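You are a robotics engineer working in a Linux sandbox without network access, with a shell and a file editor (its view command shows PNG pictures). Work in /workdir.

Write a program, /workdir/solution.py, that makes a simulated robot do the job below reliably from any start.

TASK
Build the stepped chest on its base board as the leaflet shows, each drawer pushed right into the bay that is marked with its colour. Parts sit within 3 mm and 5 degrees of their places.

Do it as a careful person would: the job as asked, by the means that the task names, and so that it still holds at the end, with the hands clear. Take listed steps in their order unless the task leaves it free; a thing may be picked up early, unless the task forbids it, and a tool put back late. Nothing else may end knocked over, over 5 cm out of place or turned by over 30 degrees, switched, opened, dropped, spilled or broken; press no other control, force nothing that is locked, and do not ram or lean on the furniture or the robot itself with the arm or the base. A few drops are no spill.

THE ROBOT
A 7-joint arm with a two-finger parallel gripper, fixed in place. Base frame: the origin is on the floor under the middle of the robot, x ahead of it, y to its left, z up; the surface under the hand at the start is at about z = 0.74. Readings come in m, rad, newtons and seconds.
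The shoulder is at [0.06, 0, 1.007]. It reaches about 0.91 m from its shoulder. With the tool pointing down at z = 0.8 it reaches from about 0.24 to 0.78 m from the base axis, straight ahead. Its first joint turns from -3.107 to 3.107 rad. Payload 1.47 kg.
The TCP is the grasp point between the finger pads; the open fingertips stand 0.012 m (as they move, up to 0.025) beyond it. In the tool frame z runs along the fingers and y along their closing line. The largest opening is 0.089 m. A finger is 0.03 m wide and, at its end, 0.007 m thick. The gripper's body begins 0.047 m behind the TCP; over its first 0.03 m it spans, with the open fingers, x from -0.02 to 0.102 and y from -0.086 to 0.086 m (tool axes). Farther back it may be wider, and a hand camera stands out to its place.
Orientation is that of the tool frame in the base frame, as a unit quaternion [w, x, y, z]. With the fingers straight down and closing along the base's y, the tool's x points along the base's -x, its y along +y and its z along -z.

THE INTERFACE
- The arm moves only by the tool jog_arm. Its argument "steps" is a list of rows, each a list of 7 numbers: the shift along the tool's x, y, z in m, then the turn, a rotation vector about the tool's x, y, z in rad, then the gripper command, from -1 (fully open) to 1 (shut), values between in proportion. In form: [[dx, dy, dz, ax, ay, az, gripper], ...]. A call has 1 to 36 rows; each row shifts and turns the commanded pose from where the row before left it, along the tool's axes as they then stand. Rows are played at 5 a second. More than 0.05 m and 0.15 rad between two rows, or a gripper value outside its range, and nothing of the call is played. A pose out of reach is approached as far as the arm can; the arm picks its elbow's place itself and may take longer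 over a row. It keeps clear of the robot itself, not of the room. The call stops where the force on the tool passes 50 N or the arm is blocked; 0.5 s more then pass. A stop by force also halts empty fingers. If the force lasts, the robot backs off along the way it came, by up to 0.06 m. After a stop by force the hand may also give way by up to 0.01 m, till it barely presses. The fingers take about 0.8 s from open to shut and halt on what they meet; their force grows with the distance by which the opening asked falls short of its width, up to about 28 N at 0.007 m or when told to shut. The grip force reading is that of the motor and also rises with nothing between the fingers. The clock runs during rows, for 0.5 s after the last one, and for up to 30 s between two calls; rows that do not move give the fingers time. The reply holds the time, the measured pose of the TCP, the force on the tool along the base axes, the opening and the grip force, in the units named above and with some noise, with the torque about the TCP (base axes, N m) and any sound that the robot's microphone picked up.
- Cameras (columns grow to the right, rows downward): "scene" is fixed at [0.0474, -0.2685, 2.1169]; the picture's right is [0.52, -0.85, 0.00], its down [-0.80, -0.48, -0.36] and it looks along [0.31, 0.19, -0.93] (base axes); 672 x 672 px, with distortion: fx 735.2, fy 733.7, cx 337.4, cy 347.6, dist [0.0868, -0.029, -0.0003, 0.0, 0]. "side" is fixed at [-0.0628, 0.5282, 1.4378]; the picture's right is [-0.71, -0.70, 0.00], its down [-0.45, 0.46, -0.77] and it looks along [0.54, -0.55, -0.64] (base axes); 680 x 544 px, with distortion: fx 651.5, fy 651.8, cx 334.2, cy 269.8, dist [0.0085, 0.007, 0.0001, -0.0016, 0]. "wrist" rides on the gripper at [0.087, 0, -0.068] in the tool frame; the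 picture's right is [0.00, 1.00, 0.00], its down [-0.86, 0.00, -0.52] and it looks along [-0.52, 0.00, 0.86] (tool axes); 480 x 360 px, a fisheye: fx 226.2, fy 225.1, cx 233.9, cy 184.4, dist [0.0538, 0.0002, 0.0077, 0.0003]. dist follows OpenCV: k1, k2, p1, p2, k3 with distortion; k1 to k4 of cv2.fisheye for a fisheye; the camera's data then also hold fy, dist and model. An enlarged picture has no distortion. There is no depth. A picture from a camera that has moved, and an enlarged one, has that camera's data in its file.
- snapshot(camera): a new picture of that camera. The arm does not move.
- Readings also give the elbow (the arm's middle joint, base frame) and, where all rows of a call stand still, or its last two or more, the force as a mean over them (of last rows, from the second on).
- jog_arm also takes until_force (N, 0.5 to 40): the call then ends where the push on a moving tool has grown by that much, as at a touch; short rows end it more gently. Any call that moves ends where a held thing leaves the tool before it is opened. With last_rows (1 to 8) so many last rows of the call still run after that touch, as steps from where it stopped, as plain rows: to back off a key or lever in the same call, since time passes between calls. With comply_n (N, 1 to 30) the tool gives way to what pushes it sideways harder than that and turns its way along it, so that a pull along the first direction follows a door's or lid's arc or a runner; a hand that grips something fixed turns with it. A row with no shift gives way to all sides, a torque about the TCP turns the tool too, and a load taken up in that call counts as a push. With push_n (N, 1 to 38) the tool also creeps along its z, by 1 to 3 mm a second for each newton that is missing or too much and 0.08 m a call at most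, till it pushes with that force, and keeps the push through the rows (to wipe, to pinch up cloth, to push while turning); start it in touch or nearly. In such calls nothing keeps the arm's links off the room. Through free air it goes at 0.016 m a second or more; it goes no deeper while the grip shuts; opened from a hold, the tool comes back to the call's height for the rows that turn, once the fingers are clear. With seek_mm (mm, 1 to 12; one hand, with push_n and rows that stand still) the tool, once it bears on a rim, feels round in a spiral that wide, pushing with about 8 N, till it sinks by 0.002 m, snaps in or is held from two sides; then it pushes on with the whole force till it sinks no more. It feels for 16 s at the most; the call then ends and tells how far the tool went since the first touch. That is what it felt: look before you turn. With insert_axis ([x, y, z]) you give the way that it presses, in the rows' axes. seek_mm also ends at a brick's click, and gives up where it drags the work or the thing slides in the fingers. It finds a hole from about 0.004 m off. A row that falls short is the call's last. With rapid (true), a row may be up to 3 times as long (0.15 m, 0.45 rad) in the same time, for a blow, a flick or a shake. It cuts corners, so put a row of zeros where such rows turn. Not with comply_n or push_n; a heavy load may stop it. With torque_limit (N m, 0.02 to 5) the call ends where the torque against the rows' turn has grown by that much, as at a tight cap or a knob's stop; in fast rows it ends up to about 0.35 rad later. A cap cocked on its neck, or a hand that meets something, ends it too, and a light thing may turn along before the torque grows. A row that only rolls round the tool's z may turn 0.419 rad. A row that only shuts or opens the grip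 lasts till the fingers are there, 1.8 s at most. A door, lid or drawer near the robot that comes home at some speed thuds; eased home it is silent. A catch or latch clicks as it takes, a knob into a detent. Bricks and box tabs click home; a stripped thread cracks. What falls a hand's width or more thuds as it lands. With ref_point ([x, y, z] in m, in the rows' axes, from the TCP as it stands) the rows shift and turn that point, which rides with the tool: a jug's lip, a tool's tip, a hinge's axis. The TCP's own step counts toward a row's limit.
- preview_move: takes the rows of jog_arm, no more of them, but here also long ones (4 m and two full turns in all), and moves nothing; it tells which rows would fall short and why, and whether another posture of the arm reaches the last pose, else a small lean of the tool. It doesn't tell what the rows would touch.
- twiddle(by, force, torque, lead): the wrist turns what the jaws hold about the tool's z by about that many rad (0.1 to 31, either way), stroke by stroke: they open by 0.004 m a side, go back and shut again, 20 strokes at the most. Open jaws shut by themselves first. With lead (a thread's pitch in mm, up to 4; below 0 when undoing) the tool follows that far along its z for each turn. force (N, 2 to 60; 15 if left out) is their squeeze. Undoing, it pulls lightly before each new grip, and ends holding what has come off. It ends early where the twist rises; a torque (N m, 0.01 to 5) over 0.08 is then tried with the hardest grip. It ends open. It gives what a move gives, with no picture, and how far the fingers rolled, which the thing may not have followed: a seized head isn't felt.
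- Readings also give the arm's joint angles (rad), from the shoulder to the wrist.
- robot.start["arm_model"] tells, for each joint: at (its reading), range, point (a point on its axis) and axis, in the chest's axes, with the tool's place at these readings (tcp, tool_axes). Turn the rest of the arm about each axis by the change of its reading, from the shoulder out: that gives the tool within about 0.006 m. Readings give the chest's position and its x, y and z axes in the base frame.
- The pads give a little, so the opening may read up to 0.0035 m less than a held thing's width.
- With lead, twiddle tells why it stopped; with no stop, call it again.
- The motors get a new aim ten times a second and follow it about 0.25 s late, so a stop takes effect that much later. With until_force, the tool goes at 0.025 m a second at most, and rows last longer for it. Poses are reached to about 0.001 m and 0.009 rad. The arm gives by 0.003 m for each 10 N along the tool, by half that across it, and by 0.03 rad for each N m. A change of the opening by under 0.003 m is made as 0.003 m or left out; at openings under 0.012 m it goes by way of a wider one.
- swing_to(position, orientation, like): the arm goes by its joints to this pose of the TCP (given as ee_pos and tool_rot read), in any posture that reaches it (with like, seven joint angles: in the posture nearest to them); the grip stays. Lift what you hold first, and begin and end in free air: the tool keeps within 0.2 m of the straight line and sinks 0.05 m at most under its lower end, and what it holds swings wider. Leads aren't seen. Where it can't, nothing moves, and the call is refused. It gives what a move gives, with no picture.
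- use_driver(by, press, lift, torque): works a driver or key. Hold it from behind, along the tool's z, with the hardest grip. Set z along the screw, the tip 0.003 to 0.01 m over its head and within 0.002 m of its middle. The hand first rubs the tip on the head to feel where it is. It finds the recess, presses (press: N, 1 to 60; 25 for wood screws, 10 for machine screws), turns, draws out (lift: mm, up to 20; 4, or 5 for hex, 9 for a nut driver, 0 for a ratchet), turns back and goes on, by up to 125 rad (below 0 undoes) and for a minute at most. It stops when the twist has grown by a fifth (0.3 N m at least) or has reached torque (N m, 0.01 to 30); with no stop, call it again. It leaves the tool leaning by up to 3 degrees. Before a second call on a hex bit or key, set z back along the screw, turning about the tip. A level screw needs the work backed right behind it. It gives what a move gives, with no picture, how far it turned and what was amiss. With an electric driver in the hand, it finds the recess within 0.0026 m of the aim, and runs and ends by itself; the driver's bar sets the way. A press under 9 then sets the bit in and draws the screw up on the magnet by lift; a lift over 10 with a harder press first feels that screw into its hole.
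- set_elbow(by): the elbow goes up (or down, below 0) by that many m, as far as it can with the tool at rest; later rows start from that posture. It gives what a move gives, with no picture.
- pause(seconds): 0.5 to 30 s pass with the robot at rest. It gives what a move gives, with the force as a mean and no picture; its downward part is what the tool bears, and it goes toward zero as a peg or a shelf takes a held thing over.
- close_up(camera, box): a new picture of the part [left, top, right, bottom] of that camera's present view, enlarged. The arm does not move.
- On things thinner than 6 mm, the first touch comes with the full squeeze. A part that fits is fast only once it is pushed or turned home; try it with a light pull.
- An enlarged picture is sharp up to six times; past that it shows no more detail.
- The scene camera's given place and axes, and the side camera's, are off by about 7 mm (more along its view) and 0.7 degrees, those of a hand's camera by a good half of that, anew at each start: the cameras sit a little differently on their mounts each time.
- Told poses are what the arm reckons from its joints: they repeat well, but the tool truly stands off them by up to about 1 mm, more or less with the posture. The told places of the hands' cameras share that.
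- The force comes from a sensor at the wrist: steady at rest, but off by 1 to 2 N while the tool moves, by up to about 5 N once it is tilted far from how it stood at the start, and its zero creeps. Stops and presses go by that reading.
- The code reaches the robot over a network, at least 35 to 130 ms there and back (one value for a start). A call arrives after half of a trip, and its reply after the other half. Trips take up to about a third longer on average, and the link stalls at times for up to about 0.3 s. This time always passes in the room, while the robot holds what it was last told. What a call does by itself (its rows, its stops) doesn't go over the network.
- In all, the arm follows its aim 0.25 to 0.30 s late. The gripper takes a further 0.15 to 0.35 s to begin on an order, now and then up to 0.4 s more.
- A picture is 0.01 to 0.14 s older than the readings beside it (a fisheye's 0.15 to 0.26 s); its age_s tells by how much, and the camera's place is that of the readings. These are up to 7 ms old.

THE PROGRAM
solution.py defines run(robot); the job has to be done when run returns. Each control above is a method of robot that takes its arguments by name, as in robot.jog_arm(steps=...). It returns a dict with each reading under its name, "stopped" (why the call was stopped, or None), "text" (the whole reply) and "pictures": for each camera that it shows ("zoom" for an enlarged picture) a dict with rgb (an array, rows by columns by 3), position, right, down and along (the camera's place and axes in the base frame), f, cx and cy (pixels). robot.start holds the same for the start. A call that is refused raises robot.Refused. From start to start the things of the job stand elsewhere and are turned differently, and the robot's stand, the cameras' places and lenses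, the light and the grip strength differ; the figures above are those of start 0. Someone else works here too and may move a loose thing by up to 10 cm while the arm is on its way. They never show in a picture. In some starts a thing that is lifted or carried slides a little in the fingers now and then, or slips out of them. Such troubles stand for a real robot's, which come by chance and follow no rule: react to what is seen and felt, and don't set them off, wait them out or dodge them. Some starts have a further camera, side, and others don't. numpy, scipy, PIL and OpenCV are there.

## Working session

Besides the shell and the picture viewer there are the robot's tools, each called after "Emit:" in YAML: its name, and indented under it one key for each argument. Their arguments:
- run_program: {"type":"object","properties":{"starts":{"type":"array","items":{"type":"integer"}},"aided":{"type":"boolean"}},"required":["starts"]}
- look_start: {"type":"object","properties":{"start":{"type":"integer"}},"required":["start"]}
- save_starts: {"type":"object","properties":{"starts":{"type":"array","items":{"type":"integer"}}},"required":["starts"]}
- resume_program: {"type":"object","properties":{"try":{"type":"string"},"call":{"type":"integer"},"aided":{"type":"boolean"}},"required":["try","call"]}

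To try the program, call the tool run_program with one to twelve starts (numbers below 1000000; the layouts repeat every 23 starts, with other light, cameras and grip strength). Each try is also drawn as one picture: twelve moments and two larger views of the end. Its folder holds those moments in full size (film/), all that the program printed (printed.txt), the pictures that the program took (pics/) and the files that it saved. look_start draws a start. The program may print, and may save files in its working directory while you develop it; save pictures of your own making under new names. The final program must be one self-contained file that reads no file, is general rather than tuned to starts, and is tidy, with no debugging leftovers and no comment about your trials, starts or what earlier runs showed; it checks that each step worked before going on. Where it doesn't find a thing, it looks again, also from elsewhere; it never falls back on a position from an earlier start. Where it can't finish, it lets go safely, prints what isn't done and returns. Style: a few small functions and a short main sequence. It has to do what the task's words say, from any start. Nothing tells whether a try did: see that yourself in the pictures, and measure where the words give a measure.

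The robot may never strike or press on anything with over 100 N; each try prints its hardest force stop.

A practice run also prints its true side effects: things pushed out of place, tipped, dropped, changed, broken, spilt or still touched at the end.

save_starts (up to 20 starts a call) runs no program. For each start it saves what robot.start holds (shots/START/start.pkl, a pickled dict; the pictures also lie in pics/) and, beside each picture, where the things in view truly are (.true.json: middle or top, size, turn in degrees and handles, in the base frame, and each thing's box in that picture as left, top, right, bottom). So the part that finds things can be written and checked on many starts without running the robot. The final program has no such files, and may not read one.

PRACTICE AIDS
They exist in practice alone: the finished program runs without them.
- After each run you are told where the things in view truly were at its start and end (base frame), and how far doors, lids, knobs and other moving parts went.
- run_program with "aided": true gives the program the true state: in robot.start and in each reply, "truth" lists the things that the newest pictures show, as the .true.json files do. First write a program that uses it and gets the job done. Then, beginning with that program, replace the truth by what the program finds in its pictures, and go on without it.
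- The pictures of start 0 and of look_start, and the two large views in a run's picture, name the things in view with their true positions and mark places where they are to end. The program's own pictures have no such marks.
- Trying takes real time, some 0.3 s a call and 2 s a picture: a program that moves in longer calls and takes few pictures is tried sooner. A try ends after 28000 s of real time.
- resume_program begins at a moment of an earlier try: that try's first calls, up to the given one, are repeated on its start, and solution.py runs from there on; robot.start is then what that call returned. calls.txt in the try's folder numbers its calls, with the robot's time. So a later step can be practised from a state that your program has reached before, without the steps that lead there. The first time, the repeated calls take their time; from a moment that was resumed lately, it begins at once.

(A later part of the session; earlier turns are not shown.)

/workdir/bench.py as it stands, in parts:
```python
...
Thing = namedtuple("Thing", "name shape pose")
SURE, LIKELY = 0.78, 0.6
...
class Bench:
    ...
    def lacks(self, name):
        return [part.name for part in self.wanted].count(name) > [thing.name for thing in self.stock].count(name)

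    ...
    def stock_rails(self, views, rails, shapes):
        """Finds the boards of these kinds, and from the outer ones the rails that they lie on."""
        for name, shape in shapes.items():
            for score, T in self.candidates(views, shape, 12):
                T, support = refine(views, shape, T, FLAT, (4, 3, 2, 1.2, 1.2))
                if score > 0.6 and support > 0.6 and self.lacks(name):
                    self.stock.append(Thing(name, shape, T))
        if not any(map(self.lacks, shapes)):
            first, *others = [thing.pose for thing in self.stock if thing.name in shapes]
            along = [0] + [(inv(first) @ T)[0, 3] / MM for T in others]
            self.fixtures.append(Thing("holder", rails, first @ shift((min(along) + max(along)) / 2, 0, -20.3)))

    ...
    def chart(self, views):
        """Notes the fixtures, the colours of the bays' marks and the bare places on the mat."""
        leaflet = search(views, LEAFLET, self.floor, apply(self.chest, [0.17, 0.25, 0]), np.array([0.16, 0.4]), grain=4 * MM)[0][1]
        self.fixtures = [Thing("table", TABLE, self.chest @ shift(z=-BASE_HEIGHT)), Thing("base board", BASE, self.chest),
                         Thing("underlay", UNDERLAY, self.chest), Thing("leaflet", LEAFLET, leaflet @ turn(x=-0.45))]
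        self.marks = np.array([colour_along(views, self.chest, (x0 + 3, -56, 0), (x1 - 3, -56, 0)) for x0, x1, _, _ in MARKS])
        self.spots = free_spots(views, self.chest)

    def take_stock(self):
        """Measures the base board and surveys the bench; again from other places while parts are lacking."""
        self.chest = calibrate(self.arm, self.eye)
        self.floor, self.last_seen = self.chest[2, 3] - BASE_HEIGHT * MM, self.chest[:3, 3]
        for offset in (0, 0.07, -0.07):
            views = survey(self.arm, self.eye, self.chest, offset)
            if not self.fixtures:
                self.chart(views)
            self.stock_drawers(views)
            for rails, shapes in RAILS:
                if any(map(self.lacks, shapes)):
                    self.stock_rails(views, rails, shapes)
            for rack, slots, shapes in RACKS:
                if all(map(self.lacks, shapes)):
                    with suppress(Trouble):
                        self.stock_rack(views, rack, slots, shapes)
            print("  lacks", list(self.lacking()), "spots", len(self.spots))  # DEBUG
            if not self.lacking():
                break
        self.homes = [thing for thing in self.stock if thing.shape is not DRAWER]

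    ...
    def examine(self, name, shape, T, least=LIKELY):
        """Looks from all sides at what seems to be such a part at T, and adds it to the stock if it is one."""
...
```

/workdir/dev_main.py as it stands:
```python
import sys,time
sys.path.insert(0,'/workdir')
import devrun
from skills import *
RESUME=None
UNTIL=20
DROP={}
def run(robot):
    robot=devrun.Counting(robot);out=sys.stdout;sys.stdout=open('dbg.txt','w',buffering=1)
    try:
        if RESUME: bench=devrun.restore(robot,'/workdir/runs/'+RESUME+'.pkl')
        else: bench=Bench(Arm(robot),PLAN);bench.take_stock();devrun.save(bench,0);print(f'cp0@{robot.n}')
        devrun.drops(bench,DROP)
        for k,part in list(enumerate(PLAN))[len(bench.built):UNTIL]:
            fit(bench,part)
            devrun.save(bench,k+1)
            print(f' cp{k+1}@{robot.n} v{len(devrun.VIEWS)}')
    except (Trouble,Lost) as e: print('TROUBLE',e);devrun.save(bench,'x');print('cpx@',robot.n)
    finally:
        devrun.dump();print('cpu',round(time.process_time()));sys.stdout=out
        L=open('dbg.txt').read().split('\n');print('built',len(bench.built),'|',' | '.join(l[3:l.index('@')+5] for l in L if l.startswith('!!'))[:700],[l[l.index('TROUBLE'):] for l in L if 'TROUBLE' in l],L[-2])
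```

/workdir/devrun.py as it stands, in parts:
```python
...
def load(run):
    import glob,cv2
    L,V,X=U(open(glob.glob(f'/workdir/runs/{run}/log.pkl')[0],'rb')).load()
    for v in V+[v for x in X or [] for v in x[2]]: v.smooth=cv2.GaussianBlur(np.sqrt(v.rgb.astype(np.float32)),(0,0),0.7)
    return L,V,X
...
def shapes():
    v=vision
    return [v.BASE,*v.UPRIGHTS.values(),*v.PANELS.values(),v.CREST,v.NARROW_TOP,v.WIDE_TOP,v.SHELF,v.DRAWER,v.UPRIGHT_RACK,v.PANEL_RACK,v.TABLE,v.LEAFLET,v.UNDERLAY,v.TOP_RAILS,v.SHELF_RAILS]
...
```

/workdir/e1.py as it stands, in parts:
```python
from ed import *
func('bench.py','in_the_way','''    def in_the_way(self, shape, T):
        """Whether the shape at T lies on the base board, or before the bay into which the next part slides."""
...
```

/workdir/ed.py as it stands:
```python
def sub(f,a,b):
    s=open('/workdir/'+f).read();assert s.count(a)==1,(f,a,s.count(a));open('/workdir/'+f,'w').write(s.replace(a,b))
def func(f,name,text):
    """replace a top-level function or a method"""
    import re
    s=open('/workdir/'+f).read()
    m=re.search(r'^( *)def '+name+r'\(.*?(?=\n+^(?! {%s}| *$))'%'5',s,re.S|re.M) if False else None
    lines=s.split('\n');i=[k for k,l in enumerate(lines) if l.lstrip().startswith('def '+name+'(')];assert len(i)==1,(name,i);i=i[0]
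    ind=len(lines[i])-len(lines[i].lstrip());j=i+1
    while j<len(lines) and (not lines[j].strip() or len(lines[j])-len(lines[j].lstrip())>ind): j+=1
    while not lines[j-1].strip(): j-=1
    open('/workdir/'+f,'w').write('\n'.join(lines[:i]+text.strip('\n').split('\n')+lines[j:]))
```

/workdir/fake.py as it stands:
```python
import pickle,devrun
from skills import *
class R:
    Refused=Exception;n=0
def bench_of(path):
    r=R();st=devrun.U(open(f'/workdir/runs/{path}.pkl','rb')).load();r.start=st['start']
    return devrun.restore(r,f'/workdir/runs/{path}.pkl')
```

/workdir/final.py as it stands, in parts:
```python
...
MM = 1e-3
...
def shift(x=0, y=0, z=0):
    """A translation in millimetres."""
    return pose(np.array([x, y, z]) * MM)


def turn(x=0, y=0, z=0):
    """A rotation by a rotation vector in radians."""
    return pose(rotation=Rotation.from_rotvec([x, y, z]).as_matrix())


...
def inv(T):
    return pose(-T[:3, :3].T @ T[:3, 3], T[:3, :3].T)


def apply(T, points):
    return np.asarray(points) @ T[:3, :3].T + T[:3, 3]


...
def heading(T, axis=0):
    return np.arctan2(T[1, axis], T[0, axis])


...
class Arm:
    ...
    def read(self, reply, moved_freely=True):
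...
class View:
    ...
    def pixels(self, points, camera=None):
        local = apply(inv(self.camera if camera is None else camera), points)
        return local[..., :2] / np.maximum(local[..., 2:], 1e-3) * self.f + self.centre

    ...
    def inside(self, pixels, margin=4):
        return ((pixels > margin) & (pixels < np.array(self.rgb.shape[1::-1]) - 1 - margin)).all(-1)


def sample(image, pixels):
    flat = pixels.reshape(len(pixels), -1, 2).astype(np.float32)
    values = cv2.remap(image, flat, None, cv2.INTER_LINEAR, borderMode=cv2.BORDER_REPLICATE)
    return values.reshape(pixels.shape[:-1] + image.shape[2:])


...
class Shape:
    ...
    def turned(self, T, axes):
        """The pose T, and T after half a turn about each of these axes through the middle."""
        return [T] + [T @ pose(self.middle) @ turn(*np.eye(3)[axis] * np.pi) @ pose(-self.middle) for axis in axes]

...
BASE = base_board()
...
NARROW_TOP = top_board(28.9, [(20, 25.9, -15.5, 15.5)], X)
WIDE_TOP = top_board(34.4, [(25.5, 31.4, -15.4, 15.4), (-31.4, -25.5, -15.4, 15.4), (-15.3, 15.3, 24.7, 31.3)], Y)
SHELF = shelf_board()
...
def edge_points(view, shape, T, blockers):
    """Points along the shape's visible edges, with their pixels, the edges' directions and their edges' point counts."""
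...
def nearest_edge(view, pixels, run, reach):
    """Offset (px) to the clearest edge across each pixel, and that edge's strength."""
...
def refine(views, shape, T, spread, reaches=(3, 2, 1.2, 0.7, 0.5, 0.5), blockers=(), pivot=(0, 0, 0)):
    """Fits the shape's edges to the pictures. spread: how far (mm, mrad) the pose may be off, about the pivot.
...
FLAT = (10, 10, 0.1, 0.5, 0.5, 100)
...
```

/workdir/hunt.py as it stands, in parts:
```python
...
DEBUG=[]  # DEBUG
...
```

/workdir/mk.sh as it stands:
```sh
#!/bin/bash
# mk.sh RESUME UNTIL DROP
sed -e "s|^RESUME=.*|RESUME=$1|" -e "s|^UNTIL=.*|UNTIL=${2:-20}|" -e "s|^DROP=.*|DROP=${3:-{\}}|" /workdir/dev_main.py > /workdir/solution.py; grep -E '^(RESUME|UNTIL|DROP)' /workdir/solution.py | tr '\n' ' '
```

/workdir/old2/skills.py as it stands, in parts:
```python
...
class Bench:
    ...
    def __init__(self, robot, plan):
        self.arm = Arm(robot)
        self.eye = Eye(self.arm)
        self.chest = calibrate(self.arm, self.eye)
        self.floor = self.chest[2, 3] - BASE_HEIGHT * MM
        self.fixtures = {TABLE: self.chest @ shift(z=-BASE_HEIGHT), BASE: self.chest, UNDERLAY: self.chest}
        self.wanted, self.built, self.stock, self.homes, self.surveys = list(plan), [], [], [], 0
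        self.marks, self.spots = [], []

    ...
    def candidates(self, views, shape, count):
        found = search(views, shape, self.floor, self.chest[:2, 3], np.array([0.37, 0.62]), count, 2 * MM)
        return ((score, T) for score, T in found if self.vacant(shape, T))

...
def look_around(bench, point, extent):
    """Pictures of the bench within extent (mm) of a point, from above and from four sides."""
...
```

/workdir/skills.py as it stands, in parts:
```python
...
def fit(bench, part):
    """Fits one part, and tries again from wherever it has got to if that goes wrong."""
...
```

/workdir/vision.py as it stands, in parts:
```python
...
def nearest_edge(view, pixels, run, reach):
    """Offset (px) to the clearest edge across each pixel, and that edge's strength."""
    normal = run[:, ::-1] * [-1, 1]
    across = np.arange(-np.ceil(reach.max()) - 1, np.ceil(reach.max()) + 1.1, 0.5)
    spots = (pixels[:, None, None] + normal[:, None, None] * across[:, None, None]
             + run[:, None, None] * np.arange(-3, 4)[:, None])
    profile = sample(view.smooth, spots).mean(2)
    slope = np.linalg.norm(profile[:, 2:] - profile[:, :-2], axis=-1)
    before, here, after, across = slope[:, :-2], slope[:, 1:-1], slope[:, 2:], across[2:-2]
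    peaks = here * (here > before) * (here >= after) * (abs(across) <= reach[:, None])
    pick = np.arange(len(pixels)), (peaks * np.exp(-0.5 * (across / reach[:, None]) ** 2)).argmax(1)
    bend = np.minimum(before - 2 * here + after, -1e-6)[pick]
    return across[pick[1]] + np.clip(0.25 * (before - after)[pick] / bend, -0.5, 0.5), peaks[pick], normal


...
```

View /workdir/runs/038_start31/film.png

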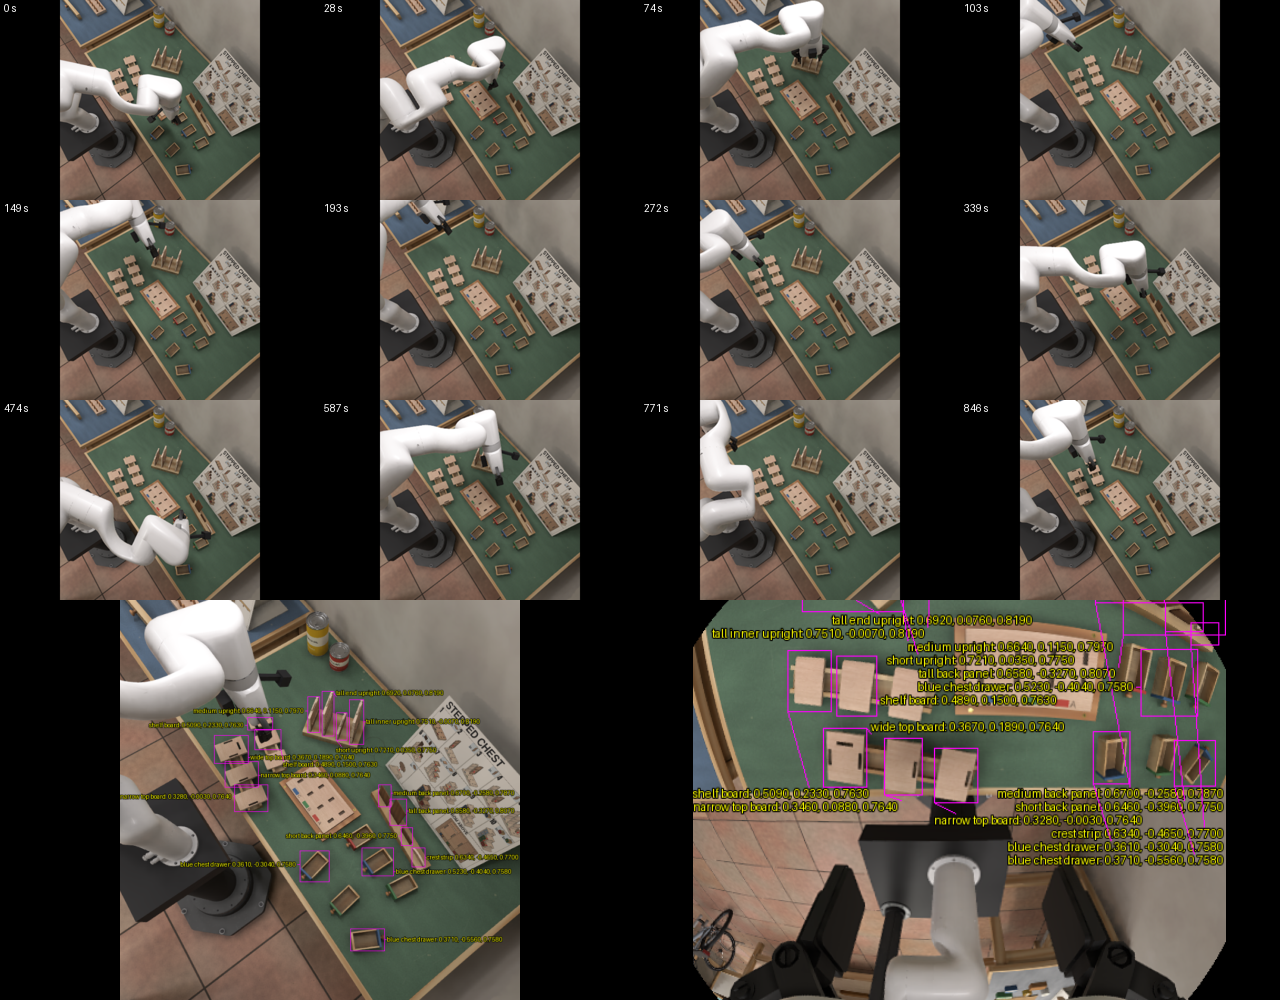

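```bash
cd /workdir; cp final.py fallback_038.py; python3 - <<'E'
from ed import *
sub('bench.py','''                if score > 0.6 and support > 0.6 and self.lacks(name):
''','''                if score > 0.5: print(name[:6], f"{score:.2f} {support:.2f}", (T[:2, 3] * 1e3).round(), end=" ")  # DEBUG
                if score > 0.6 and support > 0.6 and self.lacks(name):
''')
sub('bench.py','''            if not self.fixtures:
                self.chart(views)
''','''            import devrun; devrun.EXTRA.append(({}, None, [*map(devrun.bare, views)], []))  # DEBUG
            if not self.fixtures:
                self.chart(views)
''')
E
./mk.sh None 0
```

```text
RESUME=None UNTIL=0 DROP={} 
```

Emit:
run_program:
  starts: [31]

```text
start 31: the program ran to its end; ended at 113 s after 71 calls; force stops 0; side effects: none; picture: runs/039_start31/film.png
truly, at the start (base frame, m): tall end upright middle [0.692, 0.076, 0.819], turned -54.0 degrees; tall inner upright middle [0.751, -0.007, 0.819], turned -54.0 degrees; medium upright middle [0.664, 0.115, 0.797], turned -54.0 degrees; short upright middle [0.721, 0.035, 0.775], turned -54.0 degrees; tall back panel middle [0.658, -0.327, 0.807], turned -100.0 degrees; medium back panel middle [0.67, -0.258, 0.787], turned -100.0 degrees; short back panel middle [0.646, -0.396, 0.775], turned -100.0 degrees; wide top board middle [0.367, 0.189, 0.764], turned -102.0 degrees; narrow top board middle [0.346, 0.088, 0.764], turned -102.0 degrees; narrow top board middle [0.328, -0.003, 0.764], turned -102.0 degrees; crest strip middle [0.634, -0.465, 0.77], turned -100.0 degrees; blue chest drawer middle [0.523, -0.404, 0.758], turned -93.0 degrees; shelf board middle [0.509, 0.233, 0.763], turned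 -103.0 degrees; blue chest drawer middle [0.361, -0.304, 0.758], turned -80.0 degrees; shelf board middle [0.489, 0.15, 0.763], turned -103.0 degrees; blue chest drawer middle [0.371, -0.556, 0.758], turned 61.0 degrees
truly, at the end (base frame, m): tall end upright middle [0.692, 0.076, 0.819], turned -54.0 degrees; tall inner upright middle [0.751, -0.007, 0.819], turned -54.0 degrees; medium upright middle [0.664, 0.115, 0.797], turned -54.0 degrees; short upright middle [0.721, 0.035, 0.775], turned -54.0 degrees; tall back panel middle [0.658, -0.327, 0.807], turned -100.0 degrees; medium back panel middle [0.67, -0.258, 0.787], turned -100.0 degrees; short back panel middle [0.646, -0.396, 0.775], turned -100.0 degrees; wide top board middle [0.367, 0.189, 0.764], turned -102.0 degrees; narrow top board middle [0.346, 0.088, 0.764], turned -102.0 degrees; narrow top board middle [0.328, -0.003, 0.764], turned -102.0 degrees; crest strip middle [0.634, -0.465, 0.77], turned -100.0 degrees; blue chest drawer middle [0.523, -0.404, 0.758], turned -93.0 degrees; shelf board middle [0.509, 0.233, 0.763], turned -103.0 degrees; blue chest drawer middle [0.361, -0.304, 0.758], turned -80.0 degrees; shelf board middle [0.489, 0.15, 0.763], turned -103.0 degrees; blue chest drawer middle [0.371, -0.556, 0.758], turned 61.0 degrees
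built 0 |  [] cpu 29
```

```bash
cd /workdir; cat runs/039_start31/dbg.txt | fold -w 220
```

```text
wide t 0.85 0.53 [368. 190.] narrow 0.85 0.77 [328.  -3.] narrow 0.83 0.74 [347.  87.] narrow 0.73 0.57 [370. 195.] shelf  0.92 0.75 [489. 150.] shelf  0.91 0.80 [470.  67.] shelf  0.90 0.76 [509. 233.] shelf  0.76 0.70 
[ 631. -463.] shelf  0.58 0.46 [ 644. -394.] shelf  0.55 0.38 [701.  15.]   rack 0.96 0.92 0.82 0.89  rack 0.86 0.95 0.77 0.87  lacks ['wide top board'] spots 27
wide t 0.85 0.56 [367. 189.] narrow 0.73 0.63 [366. 183.]   lacks ['wide top board'] spots 27
wide t 0.85 0.53 [368. 190.] narrow 0.72 0.57 [367. 183.]   lacks ['wide top board'] spots 27
cp0@71
cpu 29
```

```bash
cd /workdir; cat lg2.py; cat > t41.py <<'E'
import fake,devrun
from skills import *
L,V,X_=devrun.load('039_start31');b=fake.bench_of('039_start31/cp0')
views=X_[0][2]
for v in views: v.eye=b.eye
b.stock=[t for t in b.stock if t.shape is not NARROW_TOP]
sc,T=next(b.candidates(views,WIDE_TOP,12))
print(sc,heading(T))
for P in (T,T@turn(z=np.pi)):
    Q,s=refine(views,WIDE_TOP,P,FLAT,(4,3,2,1.2,1.2));print(s,Q[:3,3],heading(Q),[round(refine([v],WIDE_TOP,Q,FLAT,(1.2,1.2))[1],2) for v in views])
Q,s=refine(views,WIDE_TOP,T,FLAT,(4,3,2,1.2,1.2))
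ims=[]
for v in views:
    c=v.pixels(apply(Q,WIDE_TOP.middle))
    if v.inside(c):
        M=np.array([[4,0,260-4*c[0]],[0,4,260-4*c[1]]]);im=cv2.warpAffine(v.rgb[...,::-1].copy(),M,(520,520),flags=cv2.INTER_CUBIC)
        p,px,run,_=edge_points(v,WIDE_TOP,Q,[])
        for q in px: cv2.circle(im,tuple(int(x) for x in M@[*q,1]),1,(0,0,255),-1)
        ims.append(im)
cv2.imwrite('m0.png',np.hstack(ims))
E
python3 t41.py
```

```text
# python3 lg2.py run cols size ids : overlay of the best-supported fit of each view
import sys,devrun
from t_surv import *
L,V,X=devrun.load(sys.argv[1]);ims=[];size=int(sys.argv[3])
for i in eval(sys.argv[4]):
    ls=[l for l in L if i in l['ids']];v=V[i];z=size/480
    im=cv2.resize(v.rgb,None,fx=z,fy=z,interpolation=cv2.INTER_CUBIC)
    l=max(ls,key=lambda l:l['sup']);bl=l['k'].get('blockers',l['a'][2] if len(l['a'])>2 else ())
    pts,px,run,_=edge_points(v,l['shape'],l['T'],bl)
    for p in (px+.5)*z-.5: cv2.circle(im,tuple((p*16).astype(int)),12,(0,255,255),-1,cv2.LINE_AA,4)
    print(i,l['who'],round(l['sup'],2),step_between(ls[0]['T0'],l['T'])*1e3)
    cv2.putText(im,str(i),(3,18),0,.6,(255,255,0),2);ims.append(im)
montage(ims,int(sys.argv[2]),'m0.png')
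0.8450501561164856 -1.7665926218032837
0.5275033522045359 [0.4 0.2 0.8] -1.7721332667021041 [0.52, 0.0, 0.0, 0.0, 0.0, 0.0]
0.42753056511961285 [0.4 0.2 0.8] 1.3686890966588163 [0.43, 0.0, 0.0, 0.0, 0.0, 0.0]
```

View /workdir/m0.png

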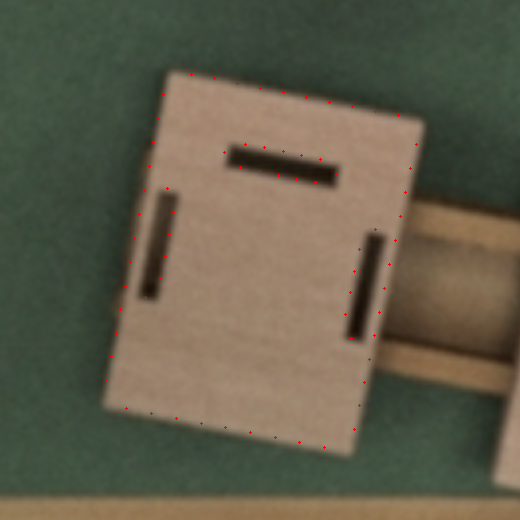

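```bash
cd /workdir; cat >> t41.py <<'E'
np.set_printoptions(precision=1,suppress=True,linewidth=220)
v=views[0]
p,px,run,cnt=edge_points(v,WIDE_TOP,Q,[])
print('px/mm',v.f/apply(inv(v.camera)@Q,p)[:,2].mean()*MM)
for name,f in (('sqrt',np.sqrt),('raw',lambda x:x/20),('sq',lambda x:x*x/4000)):
    v.smooth=cv2.GaussianBlur(f(v.rgb.astype(np.float32)),(0,0),0.7)
    o,s,n=nearest_edge(v,px,run,np.full(len(px),3.))
    sg=np.sign(sample(v.smooth,px+2*n).sum(-1)-sample(v.smooth,px-2*n).sum(-1))
    print(name,-o*sg);print(round(refine([v],WIDE_TOP,Q,FLAT,(1.2,1.2))[1],2))
print((p*1e3).round().astype(int).tolist())
E
python3 t41.py | tail -12
```

```text
0.42753056511961285 [0.4 0.2 0.8] 1.3686890966588163 [0.43, 0.0, 0.0, 0.0, 0.0, 0.0]
px/mm 0.9282300795981318
sqrt [ 0.9  0.9  0.8  1.   1.   0.9  0.9  1.   0.9  0.9  0.9  0.9  0.8  0.9 -3.1 -3.1 -3.   0.8  0.6  1.   1.   1.   0.1  0.   0.1  0.2  0.1  0.1  0.1  0.1  0.1 -0.  -0.  -0.  -0.   0.1  0.2  0.5  0.2  0.1  0.  -0.1 -0.1
  0.  -0.  -0.2  1.   1.2  1.1  1.2  1.3 -0.1  0.2  0.1 -0.1 -0.2  0.9  0.   0.   0.1  0.1  0.1  0.1  1.3  1.2  1.2  1.2  1.2  0.9]
0.52
raw [ 0.8  0.8  0.7  0.8  0.9  0.8  0.8  0.8  0.8  0.8  0.8  0.8  0.7  0.8  0.8 -2.8 -2.8  0.7  0.6  0.8  0.9  0.8 -0.  -0.1 -0.1 -0.  -0.1 -0.1 -0.1 -0.1 -0.1 -0.2 -0.2 -0.2 -0.1 -0.1 -0.   0.2  0.1 -0.  -0.1 -0.2 -0.2
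 -0.1 -0.1 -0.4  0.9  0.9  0.9  1.   1.  -0.3 -0.1 -0.1 -0.2 -0.3  0.8 -0.2 -0.2 -0.2 -0.2 -0.2 -0.2  1.   1.   1.   1.   1.   0.8]
0.96
sq [ 0.5  0.6  0.5  0.6  0.6  0.6  0.6  0.6  0.6  0.5  0.5  0.5  0.5  0.6  0.7  0.7 -2.4  0.6  0.4  0.5  0.6  0.6 -0.3 -0.4 -0.4 -0.4 -0.4 -0.4 -0.4 -0.3 -0.3 -0.4 -0.5 -0.5 -0.4 -0.4 -0.4 -0.2 -0.2 -0.2 -0.3 -0.4 -0.5
 -0.4 -0.4 -0.7  0.7  0.6  0.5  0.5  0.6 -0.6 -0.5 -0.4 -0.5 -0.5  0.6 -0.6 -0.6 -0.6 -0.6 -0.6 -0.5  0.6  0.6  0.6  0.6  0.6  0.5]
1.0
[[-28, -47, 8], [-21, -47, 8], [-14, -47, 8], [-7, -47, 8], [0, -47, 8], [7, -47, 8], [14, -47, 8], [21, -47, 8], [28, -47, 8], [34, -40, 8], [34, -34, 8], [34, -27, 8], [34, -20, 8], [34, -13, 8], [34, -7, 8], [34, 0, 8], [34, 7, 8], [34, 13, 8], [34, 20, 8], [34, 27, 8], [34, 33, 8], [34, 40, 8], [28, 47, 8], [22, 47, 8], [16, 47, 8], [9, 47, 8], [3, 47, 8], [-3, 47, 8], [-9, 47, 8], [-16, 47, 8], [-22, 47, 8], [-28, 47, 8], [-34, 40, 8], [-34, 34, 8], [-34, 27, 8], [-34, 20, 8], [-34, 13, 8], [-34, 7, 8], [-34, 0, 8], [-34, -7, 8], [-34, -13, 8], [-34, -20, 8], [-34, -27, 8], [-34, -33, 8], [-34, -40, 8], [28, -15, 8], [28, 15, 8], [26, 9, 8], [26, 3, 8], [26, -3, 8], [26, -9, 8], [-28, -15, 8], [-26, -9, 8], [-26, -3, 8], [-26, 3, 8], [-26, 9, 8], [-28, 15, 8], [-10, 25, 8], [-5, 25, 8], [0, 25, 8], [5, 25, 8], [10, 25, 8], [15, 28, 8], [10, 31, 8], [5, 31, 8], [0, 31, 8], [-5, 31, 8], [-10, 31, 8], [-15, 28, 8]]
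```

```bash
cd /workdir; ls runs/*/log.pkl | tail -14; cat > t42.py <<'E'
import sys,devrun,vision,collections
from skills import *
import vision as Vn
np.set_printoptions(precision=2,suppress=True,linewidth=220)
old=Vn.nearest_edge
def make(mode):
  def nearest_edge(view, pixels, run, reach):
    normal = run[:, ::-1] * [-1, 1]
    across = np.arange(-np.ceil(reach.max()) - 1, np.ceil(reach.max()) + 1.1, 0.5)
    spots = (pixels[:, None, None] + normal[:, None, None] * across[:, None, None]
             + run[:, None, None] * np.arange(-3, 4)[:, None])
    profile = sample(view.smooth, spots).mean(2)
    slope = np.linalg.norm(profile[:, 2:] - profile[:, :-2], axis=-1)
    before, here, after, across = slope[:, :-2], slope[:, 1:-1], slope[:, 2:], across[2:-2]
    peaks = here * (here > before) * (here >= after) * (abs(across) <= reach[:, None])
    pick = np.arange(len(pixels)), (peaks * np.exp(-0.5 * (across / reach[:, None]) ** 2)).argmax(1)
    bend = np.minimum(before - 2 * here + after, -1e-6)[pick]
    o=across[pick[1]] + np.clip(0.25 * (before - after)[pick] / bend, -0.5, 0.5)
    level=profile.sum(-1)
    rise=((level[:,3:-1]-level[:,1:-3])/level[:,2:-2].clip(1))[pick]
    var=np.clip(-0.25*here[pick]/bend,0,mode[1])
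    return o+np.clip(mode[0]*var*rise,-0.8,0.8), peaks[pick], normal
  return nearest_edge
modes={'old':old,'1.2':make((1.2,3)),'1.8':make((1.8,3)),'2.4':make((2.4,3))}
for run in sys.argv[1:]:
    L,V,_=devrun.load(run);res=collections.defaultdict(list)
    groups=collections.defaultdict(list)
    for l in L: groups[(tuple(l['ids']),id(l['shape']))].append(l)
    for (ids,_),ls in groups.items():
        l=max(ls,key=lambda l:l['sup'])
        if l['sup']<.5: continue
        row=[]
        for m,f in modes.items():
            Vn.nearest_edge=f
            row.append(devrun._refine([V[i] for i in ids],l['shape'],l['T0'],*l['a'],**l['k'])[1])
        res[l['who']].append(row)
    print(run,*[f"{k[:8]}{len(v)} {np.mean(v,0)}" for k,v in res.items()])
E
python3 t42.py 039_start31 033_start10 033_start23 033_start28 2>&1 | fold -w 230
```

```text
runs/029_start7/log.pkl
runs/030_start7/log.pkl
runs/031_start7/log.pkl
runs/032_start7/log.pkl
runs/033_start10/log.pkl
runs/033_start23/log.pkl
runs/033_start27/log.pkl
runs/033_start28/log.pkl
runs/033_start29/log.pkl
runs/033_start7/log.pkl
runs/034_start23/log.pkl
runs/035_start10/log.pkl
runs/036_start10/log.pkl
runs/039_start31/log.pkl
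039_start31 find_bas1 [0.99 1.   1.   0.99] calibrat7 [0.86 0.98 0.97 0.88] stock_ra10 [0.86 0.85 0.84 0.83]
033_start10 find_bas1 [1.   0.99 0.92 0.9 ] calibrat7 [1.   0.86 0.73 0.61] stock_ra10 [0.88 0.84 0.83 0.81] <genexpr9 [0.83 0.83 0.82 0.81] fitted17 [0.95 0.94 0.93 0.92] measure_7 [0.9  0.85 0.81 0.77] in_place6 [0.89 0.9  0.89 
0.87] best_fit2 [0.91 0.92 0.92 0.93]
033_start23 find_bas1 [0.47 0.48 0.48 0.48] calibrat7 [0.64 0.8  0.8  0.76] stock_ra10 [0.8  0.81 0.82 0.79] <genexpr30 [0.86 0.86 0.87 0.86] fitted69 [0.97 0.96 0.96 0.96] measure_48 [0.81 0.8  0.79 0.79] in_place22 [0.86 0.87 0.
87 0.86] best_fit19 [0.91 0.91 0.91 0.91]
033_start28 find_bas1 [1.   0.99 0.94 0.88] calibrat7 [0.93 0.8  0.67 0.57] stock_ra10 [0.88 0.85 0.81 0.78] <genexpr20 [0.89 0.88 0.88 0.88] fitted40 [0.97 0.97 0.96 0.95] measure_32 [0.88 0.86 0.85 0.84] in_place20 [0.93 0.93 0.
92 0.92]
```

```bash
cd /workdir; cat > t43.py <<'E'
import sys,devrun,vision,collections,glob
from skills import *
np.set_printoptions(precision=2,suppress=True,linewidth=220)
def meas(view, pixels, run):
    reach=np.full(len(pixels),2.)
    normal = run[:, ::-1] * [-1, 1]
    across = np.arange(-3, 3.1, 0.5)
    spots = (pixels[:, None, None] + normal[:, None, None] * across[:, None, None] + run[:, None, None] * np.arange(-3, 4)[:, None])
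    profile = sample(view.smooth, spots).mean(2)
    slope = np.linalg.norm(profile[:, 2:] - profile[:, :-2], axis=-1)
    before, here, after, across = slope[:, :-2], slope[:, 1:-1], slope[:, 2:], across[2:-2]
    peaks = here * (here > before) * (here >= after)
    pick = np.arange(len(pixels)), peaks.argmax(1)
    bend = np.minimum(before - 2 * here + after, -1e-6)[pick]
    o=across[pick[1]] + np.clip(0.25 * (before - after)[pick] / bend, -0.5, 0.5)
    level=profile.sum(-1)
    rise=((level[:,3:-1]-level[:,1:-3])/level[:,2:-2].clip(1))[pick]
    return o,peaks[pick],rise,-0.25*here[pick]/bend
seen=set()
for p in sorted(glob.glob('runs/*/log.pkl'))[::-1]:
    run=p.split('/')[1];s=run.split('_')[1]
    if s in seen or run<'023': continue
    try: L,V,_=devrun.load(run)
    except Exception as e: continue
    ls=[l for l in L if l['who']=='calibrate']
    if not ls: continue
    seen.add(s);D=[]
    for l in ls:
        v=V[l['ids'][0]];pts,px,r,c=edge_points(v,BASE,l['T'],[])
        sc=v.f/apply(inv(v.camera)@l['T'],pts)[:,2]*MM
        hole=(abs(pts[:,1])<.04)&(abs(pts[:,0])<.1);mark=(pts[:,1]<-.045)&(pts[:,1]>-.064)&(abs(pts[:,0])<.1)
        D.append(np.c_[np.array(meas(v,px,r)).T,sc,hole+2*mark])
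    D=np.concatenate(D);D=D[D[:,1]>.3]
    print(run,'sup',np.array([l['sup'] for l in ls]),'px/mm %.1f'%np.median(D[:,4]),'var %.2f'%np.median(D[:,3]),*['%s %.2f (%.2f)'%(n,np.median((-D[:,0]*np.sign(D[:,2]))[D[:,5]==k]),np.median(abs(D[D[:,5]==k,2]))) for k,n in enumerate(('out','hole','mark'))], 'mean',V[ls[0]['ids'][0]].rgb.mean().round())
E
python3 t43.py
```

```text
039_start31 sup [0.73 0.95 1.   0.88 0.73 0.93 0.78] px/mm 1.6 var 1.31 out 0.10 (0.10) hole 0.29 (0.18) mark 0.27 (0.10) mean 80.0
033_start7 sup [1.   0.99 1.   1.   0.99 0.95 0.99] px/mm 1.6 var 0.83 out 0.29 (0.17) hole 0.06 (0.14) mark -0.18 (0.12) mean 97.0
033_start29 sup [1. 1. 1. 1. 1. 1. 1.] px/mm 1.6 var 0.72 out 0.57 (0.12) hole 0.05 (0.15) mark -0.14 (0.12) mean 84.0
033_start28 sup [1. 1. 1. 1. 1. 1. 1.] px/mm 1.6 var 0.55 out -0.46 (0.14) hole 0.06 (0.17) mark 0.23 (0.15) mean 84.0
033_start27 sup [0.99 1.   1.   1.   1.   1.   1.  ] px/mm 1.6 var 0.76 out 1.18 (0.12) hole -0.16 (0.16) mark 0.24 (0.12) mean 121.0
033_start23 sup [0.7  0.95 0.98 0.88 0.8  0.9  0.73] px/mm 1.6 var 1.50 out -0.82 (0.04) hole -0.10 (0.06) mark 0.67 (0.08) mean 120.0
033_start10 sup [1.   1.   1.   0.99 1.   1.   1.  ] px/mm 1.6 var 0.63 out -0.33 (0.13) hole 0.34 (0.27) mark 0.13 (0.14) mean 117.0
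028_start9 sup [1. 1. 1. 1. 1. 1. 1.] px/mm 1.6 var 0.81 out 0.22 (0.14) hole 0.38 (0.11) mark 0.18 (0.12) mean 123.0
028_start8 sup [0.99 1.   1.   1.   0.99 1.   0.98] px/mm 1.6 var 0.79 out 0.08 (0.11) hole -0.13 (0.17) mark 0.40 (0.12) mean 99.0
028_start2 sup [0.74 0.96 0.96 0.94 0.83 0.95 0.74] px/mm 1.6 var 1.24 out -0.44 (0.08) hole -0.05 (0.10) mark -0.29 (0.09) mean 129.0
028_start11 sup [0.93 1.   1.   1.   0.98 0.98 0.97] px/mm 1.6 var 0.91 out 0.88 (0.10) hole 0.20 (0.14) mark 0.12 (0.09) mean 136.0
027_start6 sup [0.76 0.96 0.97 0.89 0.83 0.93 0.78] px/mm 1.6 var 1.17 out 0.34 (0.15) hole -0.51 (0.10) mark 0.53 (0.08) mean 93.0
027_start5 sup [1.   0.98 1.   1.   1.   0.99 1.  ] px/mm 1.6 var 0.62 out -0.55 (0.22) hole -0.01 (0.10) mark 0.07 (0.12) mean 105.0
027_start0 sup [1.   1.   1.   1.   1.   1.   0.99] px/mm 1.7 var 0.87 out -0.16 (0.11) hole 0.47 (0.13) mark -0.20 (0.10) mean 105.0
026_start3 sup [0.99 1.   1.   1.   1.   1.   0.99] px/mm 1.6 var 0.82 out 0.15 (0.11) hole -0.11 (0.15) mark 0.30 (0.11) mean 116.0
026_start1 sup [1. 1. 1. 1. 1. 1. 1.] px/mm 1.6 var 0.64 out -0.04 (0.13) hole 0.11 (0.21) mark 0.35 (0.13) mean 115.0
024_start4 sup [1. 1. 1. 1. 1. 1. 1.] px/mm 1.7 var 0.73 out 0.94 (0.12) hole -0.08 (0.09) mark -0.13 (0.12) mean 99.0
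```

```bash
cd /workdir; python3 - <<'E'
s=open('t42.py').read()
s=s.replace("var=np.clip(-0.25*here[pick]/bend,0,mode[1])","var=-0.25*here[pick]/bend;var=np.clip((np.median(var[peaks[pick]>=np.median(peaks[pick])]) if mode[2] else var)-mode[1],0,1.2)")
s=s.replace("modes={'old':old,'1.2':make((1.2,3)),'1.8':make((1.8,3)),'2.4':make((2.4,3))}","modes={'old':old,1:make((2.5,.7,0)),2:make((2.5,.7,1)),3:make((3.5,.7,1)),4:make((2.5,.5,1))}")
s=s.replace("        row=[]\n","        row=[]\n        if l['who'] in('calibrate','find_base'): V[ids[0]].eye=__import__('copy').copy(V[ids[0]].eye);V[ids[0]].eye.error=np.eye(4)\n")
s=s.replace('''print(run,*[f"{k[:8]}{len(v)} {np.mean(v,0)}" for k,v in res.items()])''','''print(run,*[f"{k[:5]}{len(v)} {np.mean(v,0)*100}" for k,v in res.items()])''').replace('precision=2','precision=0')
open('t42.py','w').write(s)
E
python3 t42.py 039_start31 033_start10 033_start23 033_start28 028_start2 027_start6 028_start11 2>&1 | tr -d . | fold -w 230
```

```text
039_start31 find_1 [ 99 100 100 100 100] calib7 [ 86  98  99 100 100] stock10 [86 85 85 83 84]
033_start10 find_1 [100  99 100 100 100] calib7 [100  96 100 100  99] stock10 [88 86 87 87 85] <gene9 [83 82 83 83 84] fitte17 [95 95 95 95 94] measu7 [90 87 89 89 88] in_pl6 [89 89 89 89 89] best_2 [91 92 91 92 92]
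033_start23 find_1 [100 100 100 100 100] calib7 [85 98 98 98 98] stock10 [80 82 82 80 82] <gene30 [86 86 86 85 86] fitte69 [97 96 96 96 96] measu48 [81 81 80 79 80] in_pl22 [86 87 88 88 87] best_19 [91 91 91 91 91]
033_start28 find_1 [100  99 100 100 100] calib7 [100  97 100 100  99] stock10 [88 87 87 88 86] <gene20 [89 88 88 88 88] fitte40 [97 97 97 97 97] measu32 [88 87 87 87 88] in_pl20 [93 91 92 92 93]
028_start2 find_1 [100 100 100 100 100] calib7 [87 98 98 99 99] stock10 [85 85 84 82 84] <gene25 [88 87 87 87 87] fitte24 [97 97 97 96 96] measu32 [82 83 82 81 81] check20 [90 90 89 89 90] best_5 [92 92 93 92 92]
027_start6 find_1 [100 100 100 100 100] calib7 [88 97 98 98 98] stock10 [83 82 82 82 83] <gene24 [86 87 86 87 87] fitte22 [92 90 91 90 90] measu31 [84 84 84 83 83] check19 [89 88 88 88 88] best_5 [92 91 91 90 91]
028_start11 find_1 [100 100 100 100 100] calib7 [ 98  98 100 100 100] stock10 [86 83 82 81 81] <gene24 [86 85 86 86 85] fitte23 [97 96 96 96 96] measu34 [85 83 83 83 82] check20 [89 90 90 90 91] best_4 [86 85 85 85 85]
```

```bash
cd /workdir; python3 - <<'E'
from ed import *
sub('vision.py','''    """Offset (px) to the clearest edge across each pixel, and that edge's strength."""
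''','''    """Offset (px) to the clearest edge across each pixel, and that edge's strength.
    Blur spreads the light side of an edge over the dark one, which is allowed for."""
''')
sub('vision.py','''    return across[pick[1]] + np.clip(0.25 * (before - after)[pick] / bend, -0.5, 0.5), peaks[pick], normal
''','''    offset, strength = across[pick[1]] + np.clip(0.25 * (before - after)[pick] / bend, -0.5, 0.5), peaks[pick]
    blur = np.clip(np.median((-0.25 * strength / bend)[strength >= np.median(strength)]) - 0.7, 0, 1.2)
    level = profile.sum(-1) + 1
    rise = ((level[:, 3:-1] - level[:, 1:-3]) / level[:, 2:-2])[pick]
    return offset + np.clip(2.5 * blur * rise, -0.8, 0.8), strength, normal
''')
sub('bench.py','''                    self.stock.append(Thing(name, shape, T))
        if not any''','''                    self.stock.append(Thing(name, shape, T))
                elif score > 0.7 and self.lacks(name):
                    self.examine(name, shape, T, SURE)
        if not any''')
E
python3 t41.py | head -3; cat t_surv.py | head -40; ls shots 2>/dev/null | tr '\n' ' '
```

```text
0.8450501561164856 -1.7665926218032837
1.0 [0.4 0.2 0.8] -1.7729010665224647 [1.0, 0.0, 0.0, 0.0, 0.0, 0.0]
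0.7496006376482016 [0.4 0.2 0.8] 1.3683827692544346 [0.75, 0.0, 0.0, 0.0, 0.0, 0.0]
import sys,pickle,json,glob,time
from vision import *
from show import montage
np.set_printoptions(suppress=True,precision=1,linewidth=200)
def truth(k):
    tr={}
    for f in glob.glob(f'shots/{k}/pics/*.true.json'):
        for t in json.load(open(f))['things']: tr[(t['name'],tuple(t['centre']))]=t
    return list(tr.values())
def load(k):
    V,base=pickle.load(open(f'runs/008_start{k}/views.pkl','rb'))
    return V,base,truth(k)
def draw(v,items,z=1):
    im=cv2.resize(v.rgb,None,fx=z,fy=z,interpolation=cv2.INTER_CUBIC)
    for shape,T in items:
        for a,b in (v.pixels(apply(T,shape.edges))+.5)*z-.5:
            if abs(np.r_[a,b]).max()<3000*z: cv2.line(im,tuple((a*16).astype(int)),tuple((b*16).astype(int)),(0,255,255),1,cv2.LINE_AA,4)
    return im
def near(tr,T,shape):
    c=apply(T,shape.corners.mean(0))
    t=min(tr,key=lambda t:np.linalg.norm(np.array(t['centre'])-c))
    return t['name'][:14],((c-t['centre'])*1e3).round(1),round((np.degrees(heading(T))-t['yaw']+180)%360-180,1)
if __name__=='__main__':
  for k in (0,3,5,6,8,11):
    V,base,tr=load(k);floor=base[2,3]-.018;print('start',k)
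    for name,shape,n in [('narrow',NARROW_TOP,4),('wide',WIDE_TOP,2),('shelf',SHELF,5),('drawer',DRAWER,8)]:
        t0=time.process_time()
        R=search(V,shape,floor,(.55,base[1,3]),np.array([.35,.62]),n,grain=2*MM);t1=time.process_time()
        o=[]
        for s,T in R:
            T,sup=refine(V,shape,T,FLAT,(4,3,2,1.2,1.2))
            nm,d,y=near(tr,T,shape)
            o.append(f'{s:.2f}/{sup:.2f} {nm[:4]} {np.linalg.norm(d[:2]):.0f} {y:.0f}')
        print(' ',name,f'{t1-t0:.1f}s',' | '.join(o))
0 1 10 11 2 3 4 5 6 7 8 9 
```

```bash
cd /workdir; python3 - <<'E'
from ed import *
func('bench.py','stock_rails','''    def stock_rails(self, views, rails, shapes):
        """Finds the boards of these kinds, in doubt with a closer look, and from the outer ones the rails that they lie on."""
        def fitted(pictures, T):
            fits = [refine(pictures, shape, P, FLAT, (4, 3, 2, 1.2, 1.2)) for P in shape.turned(T, (Z,))]
            return max(fits, key=lambda fit: fit[1])
        for name, shape in shapes.items():
            for score, T in self.candidates(views, shape, 12):
                if score > 0.55 and self.lacks(name):
                    T, support = fitted(views, T)
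                    print(name[:6], f"{score:.2f} {support:.2f}", end=" ")  # DEBUG
                    if support < 0.75:
                        T, support = fitted(look_around(self.arm, self.eye, T[:3, 3], (60, 60, 10)), T)
                        print(f"close {support:.2f}", end=" ")  # DEBUG
                    if support > 0.7:
                        self.stock.append(Thing(name, shape, T))
        if not any(map(self.lacks, shapes)):
            first, *others = [thing.pose for thing in self.stock if thing.name in shapes]
            along = [0] + [(inv(first) @ T)[0, 3] / MM for T in others]
            self.fixtures.append(Thing("holder", rails, first @ shift((min(along) + max(along)) / 2, 0, -20.3)))
''')
E
cat > t44.py <<'E'
import fake,devrun,pickle
from skills import *
from t_surv import load,near
L,V,X_=devrun.load('039_start31');b=fake.bench_of('039_start31/cp0')
def test(views,base,tr=None):
    b.chest=base;b.floor=base[2,3]-.018;b.stock=[]
    for name,shape,n in (('w',WIDE_TOP,1),('n',NARROW_TOP,2),('s',SHELF,3)):
        o=[]
        for k,(sc,T) in enumerate(islice(b.candidates(views,shape,12),n+1)):
            T,s=max([refine(views,shape,P,FLAT,(4,3,2,1.2,1.2)) for P in shape.turned(T,(Z,))],key=lambda f:f[1])
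            o.append(f"{'|'*(k==n)}{sc:.2f}/{s:.2f}")
            if k<n: b.stock.append(Thing(name,shape,T))
        print(name,*o,end='  ')
    print()
for x in X_:
    for v in x[2]: v.eye=b.eye
    test(x[2],b.chest)
for k in range(12):
    try:
        V,base,tr=load(k)
        for v in V: v.smooth=cv2.GaussianBlur(np.sqrt(v.rgb.astype(np.float32)),(0,0),0.7)
        test(V,base)
    except Exception as e: print(k,repr(e)[:80])
E
python3 t44.py
```

```text
w 0.85/1.00 |0.50/0.46  n 0.85/0.92 0.83/0.95 |0.44/0.54  s 0.92/1.00 0.91/0.95 0.90/1.00 |0.87/0.63  
w 0.85/0.96 |0.52/0.36  n 0.84/0.84 0.83/0.94 |0.45/0.36  s 0.91/0.99 0.91/0.99 0.91/1.00 |0.84/0.80  
w 0.85/1.00 |0.51/0.52  n 0.86/0.88 0.83/0.90 |0.48/0.37  s 0.92/0.96 0.91/1.00 0.90/1.00 |0.87/0.74  
w 0.83/0.93 |0.46/0.52  n 0.85/0.98 0.81/0.98 |0.43/0.36  s 0.92/1.00 0.91/1.00 0.90/0.99 |0.85/0.74  
1 FileNotFoundError(2, 'No such file or directory')
2 FileNotFoundError(2, 'No such file or directory')
w 0.81/1.00 |0.46/0.56  n 0.84/0.91 0.80/0.67 |0.43/0.49  s 0.92/1.00 0.91/1.00 0.88/0.59 |0.86/0.74  
4 FileNotFoundError(2, 'No such file or directory')
w 0.86/1.00 |0.45/0.50  n 0.88/0.97 0.85/0.94 |0.52/0.50  s 0.93/1.00 0.92/1.00 0.91/1.00 |0.82/0.49  
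w 0.82/0.95 |0.50/0.51  n 0.86/1.00 0.85/0.84 |0.42/0.43  s 0.92/0.92 0.91/1.00 0.90/0.72 |0.73/0.51  
7 FileNotFoundError(2, 'No such file or directory')
w 0.83/1.00 |0.47/0.45  n 0.87/0.92 0.83/0.99 |0.44/0.61  s 0.92/1.00 0.91/1.00 0.91/1.00 |0.89/0.59  
9 FileNotFoundError(2, 'No such file or directory')
10 FileNotFoundError(2, 'No such file or directory')
w 0.86/1.00 |0.46/0.47  n 0.86/1.00 0.85/0.88 |0.46/0.48  s 0.91/1.00 0.90/0.79 0.90/1.00 |0.82/0.46  
```

```bash
cd /workdir; ./mk.sh None 20 0.1
```

```text
RESUME=None UNTIL=20 DROP=0.1 
```

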